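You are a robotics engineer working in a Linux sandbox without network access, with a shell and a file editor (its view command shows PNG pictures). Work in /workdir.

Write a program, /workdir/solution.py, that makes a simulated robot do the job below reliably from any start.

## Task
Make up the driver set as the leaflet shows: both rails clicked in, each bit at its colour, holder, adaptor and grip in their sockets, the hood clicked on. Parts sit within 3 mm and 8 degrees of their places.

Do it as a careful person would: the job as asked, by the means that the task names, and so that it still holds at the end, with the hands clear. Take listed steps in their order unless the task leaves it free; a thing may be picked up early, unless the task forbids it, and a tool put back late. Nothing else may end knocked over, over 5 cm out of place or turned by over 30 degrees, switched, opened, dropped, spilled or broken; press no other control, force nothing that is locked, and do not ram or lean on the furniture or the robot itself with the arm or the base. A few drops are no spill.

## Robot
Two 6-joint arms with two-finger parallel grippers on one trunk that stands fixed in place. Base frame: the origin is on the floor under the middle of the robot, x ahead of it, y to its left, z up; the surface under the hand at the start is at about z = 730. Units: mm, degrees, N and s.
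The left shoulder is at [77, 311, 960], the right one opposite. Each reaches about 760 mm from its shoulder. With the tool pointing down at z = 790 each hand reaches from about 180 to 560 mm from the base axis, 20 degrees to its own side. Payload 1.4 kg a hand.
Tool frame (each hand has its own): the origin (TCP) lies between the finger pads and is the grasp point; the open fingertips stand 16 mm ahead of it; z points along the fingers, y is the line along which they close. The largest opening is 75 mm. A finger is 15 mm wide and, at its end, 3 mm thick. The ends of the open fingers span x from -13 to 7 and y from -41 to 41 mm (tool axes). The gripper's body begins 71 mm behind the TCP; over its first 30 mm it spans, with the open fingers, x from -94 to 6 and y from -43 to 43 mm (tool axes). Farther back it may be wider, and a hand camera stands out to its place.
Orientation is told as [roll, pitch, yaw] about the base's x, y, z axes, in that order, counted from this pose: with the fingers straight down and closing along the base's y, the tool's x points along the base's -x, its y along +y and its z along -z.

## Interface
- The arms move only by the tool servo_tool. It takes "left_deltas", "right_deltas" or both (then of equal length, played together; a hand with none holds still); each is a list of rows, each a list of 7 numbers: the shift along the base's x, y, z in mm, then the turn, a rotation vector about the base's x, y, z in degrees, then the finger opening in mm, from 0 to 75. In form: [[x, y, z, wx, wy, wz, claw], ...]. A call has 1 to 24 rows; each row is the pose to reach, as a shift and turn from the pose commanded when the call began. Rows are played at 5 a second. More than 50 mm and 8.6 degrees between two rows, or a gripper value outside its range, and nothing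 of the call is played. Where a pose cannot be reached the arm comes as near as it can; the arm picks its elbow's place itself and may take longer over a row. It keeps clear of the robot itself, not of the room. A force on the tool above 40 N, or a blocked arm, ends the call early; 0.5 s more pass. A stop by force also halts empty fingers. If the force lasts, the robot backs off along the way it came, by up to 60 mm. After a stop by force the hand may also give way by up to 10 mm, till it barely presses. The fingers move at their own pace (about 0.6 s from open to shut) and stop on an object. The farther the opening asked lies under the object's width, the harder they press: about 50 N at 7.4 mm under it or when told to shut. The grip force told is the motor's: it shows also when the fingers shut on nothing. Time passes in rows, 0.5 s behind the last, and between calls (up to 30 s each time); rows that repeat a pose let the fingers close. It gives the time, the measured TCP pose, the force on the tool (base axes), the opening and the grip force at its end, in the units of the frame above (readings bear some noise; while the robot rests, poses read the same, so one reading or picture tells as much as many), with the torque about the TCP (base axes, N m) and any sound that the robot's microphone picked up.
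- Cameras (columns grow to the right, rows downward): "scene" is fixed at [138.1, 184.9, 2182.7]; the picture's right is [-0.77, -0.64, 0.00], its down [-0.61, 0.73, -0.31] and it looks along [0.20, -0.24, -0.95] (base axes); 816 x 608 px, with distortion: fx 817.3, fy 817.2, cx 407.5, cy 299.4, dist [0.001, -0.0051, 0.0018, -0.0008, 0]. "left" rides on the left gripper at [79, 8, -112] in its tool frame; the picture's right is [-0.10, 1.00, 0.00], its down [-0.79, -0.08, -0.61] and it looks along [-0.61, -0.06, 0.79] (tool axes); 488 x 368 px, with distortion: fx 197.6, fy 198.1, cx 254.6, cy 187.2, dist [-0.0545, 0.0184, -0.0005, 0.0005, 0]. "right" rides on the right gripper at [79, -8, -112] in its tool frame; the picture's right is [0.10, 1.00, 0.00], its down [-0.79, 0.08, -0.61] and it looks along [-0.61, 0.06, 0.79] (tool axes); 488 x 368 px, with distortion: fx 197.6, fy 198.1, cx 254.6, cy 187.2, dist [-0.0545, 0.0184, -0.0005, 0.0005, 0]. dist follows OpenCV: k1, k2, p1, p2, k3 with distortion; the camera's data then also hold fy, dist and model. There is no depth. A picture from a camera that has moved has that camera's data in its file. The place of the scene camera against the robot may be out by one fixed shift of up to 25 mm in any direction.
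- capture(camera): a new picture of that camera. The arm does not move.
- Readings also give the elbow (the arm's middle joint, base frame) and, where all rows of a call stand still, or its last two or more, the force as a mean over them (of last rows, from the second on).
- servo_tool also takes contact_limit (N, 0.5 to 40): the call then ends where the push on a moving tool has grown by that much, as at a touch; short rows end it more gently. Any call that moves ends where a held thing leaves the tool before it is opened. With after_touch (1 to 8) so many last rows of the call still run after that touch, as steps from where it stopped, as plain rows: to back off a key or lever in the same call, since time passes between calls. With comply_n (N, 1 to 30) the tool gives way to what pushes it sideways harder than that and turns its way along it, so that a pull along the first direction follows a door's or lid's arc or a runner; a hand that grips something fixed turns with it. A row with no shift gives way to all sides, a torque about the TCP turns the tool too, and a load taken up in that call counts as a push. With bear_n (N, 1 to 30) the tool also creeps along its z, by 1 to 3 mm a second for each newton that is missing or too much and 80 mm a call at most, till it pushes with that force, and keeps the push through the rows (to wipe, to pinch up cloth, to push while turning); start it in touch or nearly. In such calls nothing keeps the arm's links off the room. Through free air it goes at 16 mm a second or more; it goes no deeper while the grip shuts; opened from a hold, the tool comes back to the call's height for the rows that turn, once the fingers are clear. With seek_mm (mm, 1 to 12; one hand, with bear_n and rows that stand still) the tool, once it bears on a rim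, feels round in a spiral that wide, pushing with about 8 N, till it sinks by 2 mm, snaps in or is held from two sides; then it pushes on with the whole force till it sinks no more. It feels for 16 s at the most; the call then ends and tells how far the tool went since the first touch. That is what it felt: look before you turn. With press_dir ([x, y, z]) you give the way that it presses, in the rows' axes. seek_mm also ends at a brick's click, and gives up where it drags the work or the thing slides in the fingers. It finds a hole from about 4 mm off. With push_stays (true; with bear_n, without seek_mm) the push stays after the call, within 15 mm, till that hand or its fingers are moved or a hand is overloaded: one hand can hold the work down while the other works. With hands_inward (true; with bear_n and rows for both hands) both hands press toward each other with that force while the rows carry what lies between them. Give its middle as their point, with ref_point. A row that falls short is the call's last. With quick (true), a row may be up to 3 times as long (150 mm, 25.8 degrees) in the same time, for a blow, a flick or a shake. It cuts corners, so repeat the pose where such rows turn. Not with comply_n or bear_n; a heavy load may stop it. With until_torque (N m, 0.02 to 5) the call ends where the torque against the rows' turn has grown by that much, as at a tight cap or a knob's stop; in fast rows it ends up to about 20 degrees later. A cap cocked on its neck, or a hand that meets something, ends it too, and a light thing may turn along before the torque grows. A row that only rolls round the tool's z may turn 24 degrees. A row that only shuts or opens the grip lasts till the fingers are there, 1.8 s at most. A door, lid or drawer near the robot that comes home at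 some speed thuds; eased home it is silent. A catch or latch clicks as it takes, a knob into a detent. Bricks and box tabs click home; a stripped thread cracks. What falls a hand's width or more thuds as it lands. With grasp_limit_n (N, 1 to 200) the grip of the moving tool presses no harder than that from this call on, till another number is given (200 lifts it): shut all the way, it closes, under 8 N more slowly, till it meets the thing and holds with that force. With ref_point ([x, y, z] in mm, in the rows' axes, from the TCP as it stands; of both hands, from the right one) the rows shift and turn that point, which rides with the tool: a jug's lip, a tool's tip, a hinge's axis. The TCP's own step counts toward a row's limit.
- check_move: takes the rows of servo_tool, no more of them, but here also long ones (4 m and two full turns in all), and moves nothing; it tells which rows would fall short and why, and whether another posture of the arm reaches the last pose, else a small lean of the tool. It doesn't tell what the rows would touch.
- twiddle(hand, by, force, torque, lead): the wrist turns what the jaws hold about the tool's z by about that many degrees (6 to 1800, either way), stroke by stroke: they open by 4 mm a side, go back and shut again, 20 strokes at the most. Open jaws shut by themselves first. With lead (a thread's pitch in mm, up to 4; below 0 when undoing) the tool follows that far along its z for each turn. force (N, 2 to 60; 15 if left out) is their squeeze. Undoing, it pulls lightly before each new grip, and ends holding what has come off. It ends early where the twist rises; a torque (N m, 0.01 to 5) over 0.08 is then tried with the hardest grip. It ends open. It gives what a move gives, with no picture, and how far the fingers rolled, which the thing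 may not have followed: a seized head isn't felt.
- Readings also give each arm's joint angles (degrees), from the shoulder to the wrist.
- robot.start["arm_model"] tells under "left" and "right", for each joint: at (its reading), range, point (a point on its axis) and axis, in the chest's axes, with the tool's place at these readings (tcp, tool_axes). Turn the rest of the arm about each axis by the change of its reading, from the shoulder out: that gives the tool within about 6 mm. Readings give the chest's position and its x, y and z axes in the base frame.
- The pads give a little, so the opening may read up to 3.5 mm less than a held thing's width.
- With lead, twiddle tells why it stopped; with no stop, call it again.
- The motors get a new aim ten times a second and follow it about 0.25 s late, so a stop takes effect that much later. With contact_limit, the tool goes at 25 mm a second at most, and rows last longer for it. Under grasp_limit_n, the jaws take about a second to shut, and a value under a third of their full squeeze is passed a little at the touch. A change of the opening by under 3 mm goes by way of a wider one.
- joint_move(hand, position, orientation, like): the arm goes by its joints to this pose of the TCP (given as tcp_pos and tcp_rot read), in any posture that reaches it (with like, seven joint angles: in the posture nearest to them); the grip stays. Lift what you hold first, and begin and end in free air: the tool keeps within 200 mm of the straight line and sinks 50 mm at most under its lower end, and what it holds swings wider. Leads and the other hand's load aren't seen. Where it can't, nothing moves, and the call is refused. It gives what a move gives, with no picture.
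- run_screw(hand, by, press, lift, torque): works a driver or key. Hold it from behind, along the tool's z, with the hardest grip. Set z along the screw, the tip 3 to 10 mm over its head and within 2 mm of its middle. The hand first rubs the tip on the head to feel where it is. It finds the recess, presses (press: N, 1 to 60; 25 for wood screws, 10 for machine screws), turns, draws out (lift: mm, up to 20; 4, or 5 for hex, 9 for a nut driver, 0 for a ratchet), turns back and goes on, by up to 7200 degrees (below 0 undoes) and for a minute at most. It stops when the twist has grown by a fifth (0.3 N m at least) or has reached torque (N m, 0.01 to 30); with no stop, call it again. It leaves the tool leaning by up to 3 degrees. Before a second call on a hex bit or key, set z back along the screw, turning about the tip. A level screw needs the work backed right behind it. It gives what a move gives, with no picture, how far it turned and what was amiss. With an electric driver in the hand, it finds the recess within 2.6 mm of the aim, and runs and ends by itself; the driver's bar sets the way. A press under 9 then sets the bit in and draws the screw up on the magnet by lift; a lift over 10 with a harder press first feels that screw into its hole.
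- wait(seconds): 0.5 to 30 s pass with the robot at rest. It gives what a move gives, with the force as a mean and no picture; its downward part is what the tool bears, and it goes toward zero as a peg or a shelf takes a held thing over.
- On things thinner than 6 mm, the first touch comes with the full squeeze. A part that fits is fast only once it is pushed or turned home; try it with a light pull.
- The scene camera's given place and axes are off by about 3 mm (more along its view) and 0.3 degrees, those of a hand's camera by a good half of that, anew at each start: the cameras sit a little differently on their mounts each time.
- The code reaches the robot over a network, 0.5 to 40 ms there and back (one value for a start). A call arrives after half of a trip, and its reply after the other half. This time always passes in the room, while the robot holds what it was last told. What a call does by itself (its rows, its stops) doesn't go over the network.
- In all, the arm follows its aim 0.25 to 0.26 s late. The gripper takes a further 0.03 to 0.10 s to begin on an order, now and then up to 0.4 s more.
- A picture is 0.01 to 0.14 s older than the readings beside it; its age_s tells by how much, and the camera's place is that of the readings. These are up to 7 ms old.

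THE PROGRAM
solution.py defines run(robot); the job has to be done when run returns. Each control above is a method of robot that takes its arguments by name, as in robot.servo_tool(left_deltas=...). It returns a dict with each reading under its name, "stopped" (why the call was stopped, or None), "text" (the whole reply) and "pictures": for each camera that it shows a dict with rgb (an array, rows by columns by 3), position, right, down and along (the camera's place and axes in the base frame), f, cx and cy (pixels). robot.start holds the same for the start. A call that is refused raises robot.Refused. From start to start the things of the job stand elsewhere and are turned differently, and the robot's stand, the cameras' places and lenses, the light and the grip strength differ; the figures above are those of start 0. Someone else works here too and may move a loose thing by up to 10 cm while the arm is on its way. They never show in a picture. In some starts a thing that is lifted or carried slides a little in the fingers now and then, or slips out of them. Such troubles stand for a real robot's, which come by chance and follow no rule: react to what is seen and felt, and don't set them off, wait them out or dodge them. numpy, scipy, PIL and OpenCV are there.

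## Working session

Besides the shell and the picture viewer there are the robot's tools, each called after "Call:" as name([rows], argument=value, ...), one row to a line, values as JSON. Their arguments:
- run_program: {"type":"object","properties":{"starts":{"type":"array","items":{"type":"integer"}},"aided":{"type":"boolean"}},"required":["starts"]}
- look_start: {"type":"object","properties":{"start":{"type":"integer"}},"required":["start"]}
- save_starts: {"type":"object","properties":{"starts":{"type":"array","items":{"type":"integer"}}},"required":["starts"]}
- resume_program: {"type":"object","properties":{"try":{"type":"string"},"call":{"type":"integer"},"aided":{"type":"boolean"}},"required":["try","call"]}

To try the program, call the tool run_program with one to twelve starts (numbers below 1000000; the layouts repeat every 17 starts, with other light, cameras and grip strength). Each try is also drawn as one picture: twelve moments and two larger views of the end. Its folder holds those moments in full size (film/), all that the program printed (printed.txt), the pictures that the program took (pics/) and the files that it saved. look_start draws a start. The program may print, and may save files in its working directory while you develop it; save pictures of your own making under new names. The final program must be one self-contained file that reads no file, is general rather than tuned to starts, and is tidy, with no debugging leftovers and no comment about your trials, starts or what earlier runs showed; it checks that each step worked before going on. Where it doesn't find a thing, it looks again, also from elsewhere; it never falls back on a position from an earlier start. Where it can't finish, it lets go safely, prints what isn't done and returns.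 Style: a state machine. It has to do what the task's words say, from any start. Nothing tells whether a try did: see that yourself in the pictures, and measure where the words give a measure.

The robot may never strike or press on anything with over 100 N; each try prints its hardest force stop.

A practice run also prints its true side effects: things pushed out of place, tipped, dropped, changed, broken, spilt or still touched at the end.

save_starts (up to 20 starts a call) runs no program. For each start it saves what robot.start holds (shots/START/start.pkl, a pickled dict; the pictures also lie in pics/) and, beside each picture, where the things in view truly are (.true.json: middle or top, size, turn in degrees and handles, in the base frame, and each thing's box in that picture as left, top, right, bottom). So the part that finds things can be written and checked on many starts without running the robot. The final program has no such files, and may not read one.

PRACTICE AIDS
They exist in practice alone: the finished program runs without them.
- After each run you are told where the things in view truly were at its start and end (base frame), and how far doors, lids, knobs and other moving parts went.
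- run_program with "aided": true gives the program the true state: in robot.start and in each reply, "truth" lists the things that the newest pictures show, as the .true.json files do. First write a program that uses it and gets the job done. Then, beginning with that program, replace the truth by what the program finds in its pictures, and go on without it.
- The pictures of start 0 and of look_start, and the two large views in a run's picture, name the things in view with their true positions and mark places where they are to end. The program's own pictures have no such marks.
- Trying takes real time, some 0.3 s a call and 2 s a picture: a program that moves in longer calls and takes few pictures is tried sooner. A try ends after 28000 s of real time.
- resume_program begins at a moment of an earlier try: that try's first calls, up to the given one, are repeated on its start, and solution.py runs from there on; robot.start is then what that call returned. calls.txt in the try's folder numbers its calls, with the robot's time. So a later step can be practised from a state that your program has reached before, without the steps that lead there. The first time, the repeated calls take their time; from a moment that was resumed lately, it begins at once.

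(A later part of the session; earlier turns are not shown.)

```bash
cd /workdir; ls . src dev runs v | head -120; wc -l src/* dev/*.py
```

```text
.:
dev
pics
runs
shots
solution.py
src
start0
v

dev:
__pycache__
base0.py
bundle.py
kin.py
lib.py
mont.py
pmodel.py
t1.py
t2.py
t3.py
t4.py
t5.py
t6.py
top.py

runs:
002_start0
003_start1
003_start13
003_start3
003_start4
003_start6
003_start8

src:
10_geom.py
20_solid.py
30_vision.py
40_chain.py

v:
P.pkl
PF.pkl
a.png
b.png
g0.png
g1.png
g2.png
g3.png
leaf.png
loc.pkl
s0.png
   71 src/10_geom.py
   68 src/20_solid.py
  274 src/30_vision.py
   70 src/40_chain.py
   31 dev/base0.py
   41 dev/bundle.py
   51 dev/kin.py
   18 dev/lib.py
   12 dev/mont.py
   31 dev/pmodel.py
   16 dev/t1.py
   12 dev/t2.py
   16 dev/t3.py
   21 dev/t4.py
   20 dev/t5.py
   33 dev/t6.py
   19 dev/top.py
  804 total
```

```bash
cd /workdir; cat src/10_geom.py src/20_solid.py src/30_vision.py src/40_chain.py
```

```text
import itertools

import cv2
import numpy as np
from scipy import ndimage
from scipy.spatial.transform import Rotation

# ---------------------------------------------------------------------------------------------
# Geometry. Poses are 4 x 4 matrices; lengths are in mm and angles in degrees.
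# ---------------------------------------------------------------------------------------------

EX, EY, EZ = np.eye(3)
TOOL_DOWN = np.diag([-1.0, 1.0, -1.0])


def turn(vector):
    return cv2.Rodrigues(np.radians(np.asarray(vector, float)))[0]


def turn_of(matrix):
    return np.degrees(Rotation.from_matrix(matrix).as_rotvec())


def pose(place=(0, 0, 0), axes=None):
    out = np.eye(4)
    out[:3, 3] = place
    if axes is not None:
        out[:3, :3] = axes
    return out


def inverse(frame):
    return pose(-frame[:3, :3].T @ frame[:3, 3], frame[:3, :3].T)


def carry(frame, points):
    return np.asarray(points, float) @ frame[:3, :3].T + frame[:3, 3]


def shifted(frame, shift):
    return pose(frame[:3, 3] + shift, frame[:3, :3])


def nudged(frame, step):
    """The frame shifted by step[:3] and turned about its own origin by step[3:], in base axes."""
    return pose(frame[:3, 3] + step[:3], turn(step[3:]) @ frame[:3, :3])


def step_between(start, end):
    return np.r_[end[:3, 3] - start[:3, 3], turn_of(end[:3, :3] @ start[:3, :3].T)]


def length(vector):
    return float(np.linalg.norm(vector))


def unit(vector):
    return vector / np.maximum(np.linalg.norm(vector, axis=-1, keepdims=True), 1e-9)


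def azimuth(vector):
    return float(np.degrees(np.arctan2(vector[1], vector[0])))


def angle_between(a, b):
    return float(np.degrees(np.arccos(np.clip(unit(a) @ unit(b), -1, 1))))


def tool_axes(heading, lean, roll=0.0):
    """A tool that leans forward along the heading and is then rolled about its fingers."""
    return turn(EZ * heading) @ turn(-EY * lean) @ turn(EZ * roll) @ TOOL_DOWN


# ---------------------------------------------------------------------------------------------
# Solid models: everything is made of convex pieces of one colour each.
# ---------------------------------------------------------------------------------------------

class Piece:
    """A convex solid between two rings of corners. The edges of a piece of trust 0 are not used."""

    def __init__(self, low, high, colour, side=None, trust=1.0):
        low, high = np.asarray(low, float), np.asarray(high, float)
        count = len(low)
        self.corners = np.vstack([low, high])
        self.trust = trust
        here, ahead = np.arange(count), np.roll(np.arange(count), -1)
        walls = np.cross(high[ahead] - low, high - low[ahead])
        caps = [np.cross(ring - ring.mean(0), ring[ahead] - ring.mean(0)).sum(0) for ring in (low, high)]
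        normals = unit(np.vstack([walls, caps]))
        centres = np.vstack([(low + high + low[ahead] + high[ahead]) / 4, low.mean(0), high.mean(0)])
        outward = np.sign(np.sum(normals * (centres - self.corners.mean(0)), axis=1))
        self.normals = normals * outward[:, None]
        self.offsets = np.sum(self.normals * centres, axis=1)
        self.colours = np.array([colour if side is None else side] * count + [colour] * 2, float)
        self.ends = np.vstack([np.c_[here, ahead], np.c_[here, ahead] + count, np.c_[ahead, ahead + count]])
        self.faces = np.vstack([np.c_[here, np.full(count, count)], np.c_[here, np.full(count, count + 1)],
                                np.c_[here, ahead]])
        self.sharp = np.r_[np.ones(2 * count, bool), np.full(count, count < 9)]


def box(x, y, z, colour, side=None, trust=1.0):
    ring = np.array([(x[0], y[0]), (x[1], y[0]), (x[1], y[1]), (x[0], y[1])], float)
    return Piece(np.c_[ring, [z[0]] * 4], np.c_[ring, [z[1]] * 4], colour, side, trust)


def rod(width, z, colour, side=None, at=(0, 0), trust=1.0):
    """An upright cylinder, or a cone if two widths are given."""
    angles = np.arange(16) * np.pi / 8
    ring = np.c_[np.cos(angles), np.sin(angles)] * 0.5064
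    low, high = (np.c_[ring * w + at, [h] * 16] for w, h in zip(np.broadcast_to(width, 2), z))
    return Piece(low, high, colour, side, trust)


def about(middle, size):
    return middle - size / 2, middle + size / 2


class Shape:
    """Pieces that move together, with their edges and faces gathered into arrays."""

    def __init__(self, pieces):
        self.pieces = pieces
        first_face = np.cumsum([0] + [len(p.normals) for p in pieces])
        self.first_corner = np.cumsum([0] + [len(p.corners) for p in pieces])[:-1]
        self.corners = np.vstack([p.corners for p in pieces])
        self.normals = np.vstack([p.normals for p in pieces])
        self.offsets = np.concatenate([p.offsets for p in pieces])
        self.ends = np.vstack([p.corners[p.ends] for p in pieces])
        self.faces = np.vstack([p.faces + first for p, first in zip(pieces, first_face)])
        self.sharp = np.concatenate([p.sharp for p in pieces])
        self.trust = np.concatenate([np.full(len(p.ends), p.trust) for p in pieces])


class Body:
    """A shape at a pose. play: how far the pose may be out (x, y, z, then turns); None if fixed."""

    def __init__(self, shape, frame, play=None, on_hand=False, used=True):
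        self.shape, self.frame, self.play, self.on_hand, self.used = shape, frame, play, on_hand, used
        self.seen = self.match = 0.0


# ---------------------------------------------------------------------------------------------
# Vision: the edges of the models are matched to the edges in a picture.
# ---------------------------------------------------------------------------------------------

TAP = 0.5                                   # spacing of the readings across an edge, px
TAPS = (np.arange(16) - 7.5) * TAP
NEAR = 15.0                                 # nothing closer to a camera is looked at
UNKNOWN = (78, 100, 92)                     # colour taken for what no model covers: the table


def slope_filter(count, blur):
    """Takes readings across an edge to their blurred slope."""
    gaps = (np.arange(count - 1)[:, None] - np.arange(count - 1)[None, :]) * TAP
    smooth = np.exp(-0.5 * (gaps / blur) ** 2) * TAP / (blur * np.sqrt(2 * np.pi))
    return (smooth @ np.diff(np.eye(count), axis=0) / TAP).astype(np.float32)


class View:
    """An undistorted picture. Its camera sits at mount on a carrier (a tool) whose pose is frame."""

    def __init__(self, picture, frame=None, mount=None):
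        lens = np.array([[picture["f"], 0, picture["cx"]], [0, picture.get("fy", picture["f"]), picture["cy"]],
                         [0, 0, 1]])
        rows, columns = picture["rgb"].shape[:2]
        self.f, self.centre = float(picture["f"]), np.array([picture["cx"] + 16.0, picture["cy"] + 12.0])
        plain = np.array([[self.f, 0, self.centre[0]], [0, self.f, self.centre[1]], [0, 0, 1]])
        mx, my = cv2.initUndistortRectifyMap(lens, np.asarray(picture.get("dist", np.zeros(5)), float), None,
                                             plain, (columns + 32, rows + 24), cv2.CV_32FC1)
        self.image = cv2.remap(picture["rgb"].astype(np.float32), mx, my, cv2.INTER_CUBIC,
                               borderMode=cv2.BORDER_REPLICATE).clip(0, 255)
        self.valid = (mx > 4) & (my > 4) & (mx < columns - 5) & (my < rows - 5)
        self.frame = camera_pose(picture) if frame is None else frame
        self.mount = np.eye(4) if mount is None else mount
        self.play = None

    @property
    def camera(self):
        return self.frame @ self.mount

    def placing(self, body):
        """The pose of a body in the camera's frame."""
        return inverse(self.mount if body.on_hand else self.camera) @ body.frame

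    def pixels(self, points):
        return points[..., :2] / np.maximum(points[..., 2:], NEAR) * self.f + self.centre

    def project(self, points):
        return self.pixels(carry(inverse(self.camera), points))

    def inside(self, pixels):
        at = np.clip(np.round(pixels), 0, np.array(self.valid.shape[::-1]) - 1).astype(int)
        return self.valid[at[..., 1], at[..., 0]]

    def read(self, pixels, image=None):
        grid = pixels.astype(np.float32)
        return cv2.remap(self.image if image is None else image, grid[..., 0], grid[..., 1], cv2.INTER_LINEAR,
                         borderMode=cv2.BORDER_REPLICATE)

    def ground(self, pixels, height):
        """Where the rays of these pixels meet a level plane."""
        flat = (np.asarray(pixels, float) - self.centre) / self.f
        rays = np.concatenate([flat, np.ones(flat.shape[:-1] + (1,))], -1) @ self.camera[:3, :3].T
        return self.camera[:3, 3] + rays * (height - self.camera[2, 3]) / rays[..., 2:]

    def cast(self, bodies, pixels):
        """What the models show at these pixels: colour, depth, the body's number and its trust."""
        u, v = pixels.reshape(-1, 2).T.astype(np.float32)
        rays = np.c_[(u - self.centre[0]) / self.f, (v - self.centre[1]) / self.f, np.ones(len(u))]
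        colour = np.tile(np.float32(UNKNOWN), (len(u), 1))
        depth, owner, trust = np.full(len(u), 1e5), np.full(len(u), -1), np.ones(len(u))
        for number, body in enumerate(bodies):
            placing = self.placing(body)
            eye = inverse(placing)[:3, 3]
            corners = carry(placing, body.shape.corners)
            drawn, first = self.pixels(corners), body.shape.first_corner
            low, high = np.minimum.reduceat(drawn, first), np.maximum.reduceat(drawn, first)
            cut = np.minimum.reduceat(corners[:, 2], first) < NEAR
            low[cut], high[cut] = -1e5, 1e5
            wanted = ((np.maximum.reduceat(corners[:, 2], first) > NEAR) & (low[:, 0] < u.max())
                      & (high[:, 0] > u.min()) & (low[:, 1] < v.max()) & (high[:, 1] > v.min()))
            for k in np.flatnonzero(wanted):
                piece = body.shape.pieces[k]
                near = np.flatnonzero((u > low[k, 0]) & (u < high[k, 0]) & (v > low[k, 1]) & (v < high[k, 1]))
                if not len(near):
                    continue
                rate = (piece.normals @ placing[:3, :3].T) @ rays[near].T + 1e-12
                reach = (piece.offsets - piece.normals @ eye)[:, None] / rate
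                entries = np.where(rate < 0, reach, -1e9)
                entry = entries.max(0)
                hit = (entry < np.where(rate > 0, reach, 1e9).min(0)) & (entry > 0) & (entry < depth[near])
                near = near[hit]
                colour[near] = piece.colours[entries[:, hit].argmax(0)]
                depth[near], owner[near], trust[near] = entry[hit], number, piece.trust
        size = pixels.shape[:-1]
        return colour.reshape(size + (3,)), depth.reshape(size), owner.reshape(size), trust.reshape(size)


def camera_pose(picture):
    axes = np.column_stack([picture["right"], picture["down"], picture["along"]])
    return pose(picture["position"], Rotation.from_matrix(axes).as_matrix())


class Edges:
    """Points on the model edges that a view should show, with the change of colour across each."""

    def __init__(self, view, bodies, spacing=3.0):
        found = [self.along_edges(view, body, spacing) + (number,) for number, body in enumerate(bodies)
                 if body.used]
        local, seen, across, weight = (np.concatenate([f[k] for f in found]) for k in range(4))
        owner = np.concatenate([np.full(len(f[0]), f[4]) for f in found])
        keep = np.zeros(len(local), bool)
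        slope = np.zeros((len(local), len(TAPS) - 1, 3), np.float32)
        pixels = view.pixels(seen)
        if len(local):
            colour, depth, shown, trust = view.cast(bodies, pixels[:, None] + TAPS[:, None] * across[:, None])
            gap = np.abs(depth[:, 7:9] - seen[:, 2:]) < 1.0 + 2.0 * seen[:, 2:] / view.f
            keep = (gap & (shown[:, 7:9] == owner[:, None])).any(1) & (trust[:, 3:-3].min(1) > 0)
            keep &= np.linalg.norm(colour[:, 7] - colour[:, 8], axis=1) > 12
            slope = slope_filter(len(TAPS), 0.9) @ colour
            slope *= np.exp(-0.5 * ((TAPS[1:] - TAP / 2) / 1.6) ** 2).astype(np.float32)[:, None]
        self.local, self.pixels, self.across = local[keep], pixels[keep], across[keep]
        self.weight, self.owner, self.slope = weight[keep], owner[keep], slope[keep]

    @staticmethod
    def along_edges(view, body, spacing):
        shape, placing = body.shape, view.placing(body)
        facing = (shape.normals @ inverse(placing)[:3, 3] > shape.offsets)[shape.faces]
        ends = carry(placing, shape.ends)
        drawn = (facing[:, 0] != facing[:, 1]) | (shape.sharp & facing[:, 0])
        drawn &= (shape.trust > 0) & (ends[:, :, 2].max(1) > NEAR)
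        ends, trust = ends[drawn], shape.trust[drawn]
        run = ends[:, 1] - ends[:, 0]
        for k in (0, 1):
            behind = ends[:, k, 2] < NEAR
            ends[behind, k] += run[behind] * ((NEAR - ends[behind, k, 2]) / run[behind, 2])[:, None]
        flat = view.pixels(ends)
        span = np.linalg.norm(flat[:, 1] - flat[:, 0], axis=1)
        gap = np.where(span > 150, 2.5 * spacing, spacing)
        counts = np.diff(np.floor(np.r_[0, np.cumsum(span / gap)] + 0.5)).astype(int)
        edge = np.repeat(np.arange(len(span)), counts)
        share = (np.arange(len(edge)) - np.repeat(np.cumsum(counts) - counts, counts) + 0.5) / counts[edge]
        near, far = (1 - share) / ends[edge, 0, 2], share / ends[edge, 1, 2]
        seen = (ends[edge, 0] * near[:, None] + ends[edge, 1] * far[:, None]) / (near + far)[:, None]
        across = unit(flat[:, 1] - flat[:, 0])[edge][:, ::-1] * [1, -1]
        keep = view.inside(view.pixels(seen))
        return carry(inverse(placing), seen[keep]), seen[keep], across[keep], trust[edge][keep]

    def match(self, view, reach):
        """For each point: how far across its edge the picture shows it, and how alike (0 to 1)."""
        steps = int(round(reach / TAP))
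        line = (np.arange(len(TAPS) + 2 * steps) - 7.5 - steps) * TAP
        colour = view.read(self.pixels[:, None] + line[:, None] * self.across[:, None])
        slope = slope_filter(len(line), 0.5) @ colour
        windows = np.lib.stride_tricks.sliding_window_view(slope, len(TAPS) - 1, axis=1)
        wanted = self.slope / np.linalg.norm(self.slope, axis=(1, 2), keepdims=True)
        answer = np.einsum("nsct,ntc->ns", windows, wanted)
        taper = np.exp(-0.5 * ((TAPS[1:] - TAP / 2) / 2.2) ** 2)
        power = np.einsum("nsct,t->ns", windows ** 2, taper)
        floor = 4.0 + 0.12 * np.linalg.norm(self.slope, axis=(1, 2))[:, None]
        alike = answer / np.sqrt(power + floor ** 2)
        peaks = (answer[:, 1:-1] >= answer[:, :-2]) & (answer[:, 1:-1] >= answer[:, 2:])
        liking = np.where(peaks, alike[:, 1:-1] - 0.12 * (np.arange(1 - steps, steps) / steps) ** 2, -1)
        best, rows = liking.argmax(1) + 1, np.arange(len(liking))
        left, middle, right = (answer[rows, best + k] for k in (-1, 0, 1))
        fine = np.clip((right - left) / np.maximum(2 * (2 * middle - left - right), 1e-6), -0.5, 0.5)
        return (best - steps + fine) * TAP, np.where(liking.max(1) > -1, alike[rows, best], 0).clip(0, 1)

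    def motion(self, view, bodies, free):
        """Where the points are drawn now, and how they move in the picture with each free pose."""
        seen = np.zeros((len(self.local), 3))
        moves = np.zeros((len(self.local), 3, 6 * len(free)))
        for number, body in enumerate(bodies):
            rows = np.flatnonzero(self.owner == number)
            if not len(rows):
                continue
            seen[rows] = carry(view.placing(body), self.local[rows])
            placed = carry(body.frame, self.local[rows])
            back = (view.mount if body.on_hand else view.camera)[:3, :3].T
            for k, item in enumerate(free):
                if item is body or (item is view and not body.on_hand):
                    arm = np.radians(placed - item.frame[:3, 3])
                    spin = np.stack([np.cross(axis, arm) for axis in np.eye(3)], axis=2)
                    both = np.concatenate([np.broadcast_to(np.eye(3), spin.shape), spin], axis=2)
                    moves[rows, :, 6 * k:6 * k + 6] = back @ both * (1 if item is body else -1)
        depth = np.maximum(seen[:, 2], NEAR)[:, None, None]
        return view.pixels(seen), view.f * (moves[:, :2] - seen[:, :2, None] / depth * moves[:, 2:]) / depth


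def stiffness(play):
    """Weights of a pose's prior, from six spreads or from a full matrix of weights."""
    play = np.asarray(play, float)
    return np.diag(1 / play ** 2) if play.ndim == 1 else play


def fit(views, bodies, reaches=(4.0, 2.0), priors=None):
    """Moves the free views and bodies till the models' edges lie on those of the pictures."""
    free = [item for item in views + bodies if item.play is not None]
    priors = priors or {}
    priors = [priors.get(item, item.frame) for item in free]
    held = np.zeros((6 * len(free),) * 2)
    for k, item in enumerate(free):
        held[6 * k:6 * k + 6, 6 * k:6 * k + 6] = stiffness(item.play)
    normal = held
    for reach in reaches:
        found = []
        for view in views:
            edges = Edges(view, bodies)
            if len(edges.local):
                offset, alike = edges.match(view, reach)
                found.append((view, edges, np.sum(edges.pixels * edges.across, axis=1) + offset, alike))
        tally = np.zeros((len(bodies), 2))
        for width in np.linspace(reach + 0.5, max(0.4 * reach, 1.0), 4):
            normal = held.copy()
            pull = held @ np.concatenate([step_between(i.frame, p) for i, p in zip(free, priors)] or [[]])
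            tally[:] = 0
            for view, edges, target, alike in found:
                pixels, moves = edges.motion(view, bodies, free)
                slope = np.einsum("nc,nck->nk", edges.across, moves)
                miss = target - np.sum(pixels * edges.across, axis=1)
                good = np.clip((alike - 0.35) / 0.4, 0, 1)
                weight = edges.weight * good * np.clip(1 - (miss / width) ** 2, 0, 1) ** 2 / (0.5 * width) ** 2
                normal += slope.T @ (slope * weight[:, None])
                pull += slope.T @ (miss * weight)
                np.add.at(tally, edges.owner, edges.weight[:, None] * np.c_[np.ones(len(miss)),
                                                                            good * (np.abs(miss) < 1.0)])
            if free:
                for item, step in zip(free, np.linalg.solve(normal, pull).reshape(-1, 6)):
                    item.frame = nudged(item.frame, step)
    for body, (seen, matched) in zip(bodies, tally):
        body.seen, body.match = seen, matched / max(seen, 1e-6)
    if free:
        spread = np.linalg.inv(normal)
        for k, item in enumerate(free):
            item.spread = spread[6 * k:6 * k + 6, 6 * k:6 * k + 6]


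def slope_images(view, blur):
    """The picture's slopes to the right and downward, scaled so that a clear edge has length 1."""
    soft = cv2.GaussianBlur(view.image, (0, 0), blur)
    both = np.dstack([cv2.Sobel(soft, cv2.CV_32F, 1, 0), cv2.Sobel(soft, cv2.CV_32F, 0, 1)]) / 8
    size = np.sqrt(np.sum(both ** 2, axis=2, keepdims=True))
    return both / (size + 7.0 / blur) * view.valid[..., None]


def edge_score(slopes, edges, pixels):
    """For each guess of where the edge points are drawn: how well the picture agrees, up to 1."""
    wanted = unit(edges.slope.sum(1))
    wanted = np.c_[wanted * edges.across[:, :1], wanted * edges.across[:, 1:]] * edges.weight[:, None]
    at = np.clip(pixels + 0.5, 0, np.array(slopes.shape[1::-1]) - 1).astype(np.int32)
    there = slopes.reshape(-1, 6)[at[..., 1] * slopes.shape[1] + at[..., 0]]
    return there.reshape(len(at), -1) @ wanted.ravel().astype(np.float32) / edges.weight.sum()


def search(view, bodies, item, rounds=(4.0, 2.5, 1.5)):
    """Tries many poses of one view or body within its play and keeps the one that fits best."""
    edges = Edges(view, bodies, spacing=6.0 if item is view else 2.5)
    if len(edges.local) < 8:
        return
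    pixels, moves = edges.motion(view, bodies, [item])
    moves = moves.reshape(-1, 6).astype(np.float32)
    held = stiffness(item.play)
    chance = np.random.default_rng(0)
    centre, scatter = np.zeros(6), np.linalg.inv(held) * 1.5
    for blur in rounds:
        slopes = slope_images(view, blur)
        for _ in range(2):
            steps = np.vstack([centre, chance.multivariate_normal(centre, scatter, 500)])
            drawn = pixels.astype(np.float32) + (steps.astype(np.float32) @ moves.T).reshape(len(steps), -1, 2)
            score = edge_score(slopes, edges, drawn) - 0.002 * np.sum(steps @ held * steps, axis=1)
            best = steps[np.argsort(-score)[:20]]
            centre, scatter = best[0], np.cov(best.T) + 0.05 * scatter
    item.frame = nudged(item.frame, centre)


# ---------------------------------------------------------------------------------------------
# Kinematics
# ---------------------------------------------------------------------------------------------

JOINTS = [0, 1, 3, 4, 5, 6]                 # the readings that belong to real joints


class Chain:
    """Forward and inverse kinematics of one arm, for one set of angles or for many at once."""

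    def __init__(self, start, side):
        model = start["arm_model"][side]
        chest = pose(start["chest position"], Rotation.from_matrix(np.array(start["chest axes"]).T).as_matrix())
        self.zero = np.array(model["at"])[JOINTS]
        self.low, self.high = np.array(model["range"])[JOINTS].T
        self.points = carry(chest, np.array(model["point"])[JOINTS])
        self.axes = unit(np.array(model["axis"])[JOINTS] @ chest[:3, :3].T)
        self.crosses = np.array([np.cross(np.eye(3), axis) for axis in self.axes])
        self.tool = chest @ pose(model["tcp"], Rotation.from_matrix(np.array(model["tool_axes"]).T).as_matrix())
        self.shoulder = self.points[0]

    def links(self, angles):
        """The tool's pose, and each joint's axis and a point on it."""
        bend = np.radians(np.asarray(angles, float) - self.zero)[..., None, None]
        steps = np.zeros(bend.shape[:-2] + (4, 4))
        steps[..., :3, :3] = np.eye(3) + np.sin(bend) * self.crosses + (1 - np.cos(bend)) * (self.crosses @ self.crosses)
        steps[..., :3, 3] = self.points - np.einsum("...jab,jb->...ja", steps[..., :3, :3], self.points)
        steps[..., 3, 3] = 1
        for k in range(1, 6):
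            steps[..., k, :, :] = steps[..., k - 1, :, :] @ steps[..., k, :, :]
        axes = np.einsum("...jab,jb->...ja", steps[..., :3, :3], self.axes)
        points = np.einsum("...jab,jb->...ja", steps[..., :3, :3], self.points) + steps[..., :3, 3]
        return steps[..., 5, :, :] @ self.tool, axes, points

    def forward(self, angles):
        return self.links(angles)[0]

    def rates(self, angles, point=None):
        """How a point of the tool moves (mm) and turns (degrees) for a degree of each joint."""
        tool, axes, points = self.links(angles)
        point = tool[:3, 3] if point is None else point
        return np.vstack([np.radians(np.cross(axes, point - points)).T, axes.T])

    def solve(self, frames, guess=None, rounds=25):
        """Joint angles for tool poses, and how far (mm) each falls short."""
        frames = np.asarray(frames)
        if guess is None:
            swing = np.degrees(np.arctan2(*(frames[..., :2, 3] - self.shoulder[:2]).T[::-1]))
            heading = np.degrees(np.arctan2(-frames[..., 0, 1], frames[..., 1, 1]))
            guess = np.zeros(frames.shape[:-2] + (6,)) + (0, 45, 75, 50, 90, 0)
            guess[..., 0] = swing * np.sign(self.axes[0, 2])
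            roll = (heading - swing + 180) % 360 - 180
            guess[..., 5] = np.clip(roll * np.sign(self.axes[5] @ -self.tool[:3, 2]), -110, 110)
        angles = np.array(np.broadcast_to(guess, frames.shape[:-2] + (6,)), float)
        for _ in range(rounds):
            tool, axes, points = self.links(angles)
            twist = Rotation.from_matrix(frames[..., :3, :3] @ np.swapaxes(tool[..., :3, :3], -1, -2)).as_rotvec()
            miss = np.concatenate([frames[..., :3, 3] - tool[..., :3, 3], 200 * twist], -1)
            short = np.linalg.norm(miss, axis=-1)
            if short.max() < 0.005:
                break
            rates = np.concatenate([np.cross(axes, tool[..., None, :3, 3] - points), 200 * axes], -1)
            damping = (1 + np.minimum(short, 100) * 10)[..., None, None] * np.eye(6)
            step = np.degrees(np.linalg.solve(rates @ np.swapaxes(rates, -1, -2) + damping,
                                              rates @ miss[..., None])[..., 0])
            step *= np.minimum(1, 25 / (np.abs(step).max(-1, keepdims=True) + 1e-9))
            angles = np.clip(angles + step, np.maximum(self.low, (-999, -999, 15, -999, -999, -999)), self.high)
        return angles, short
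```

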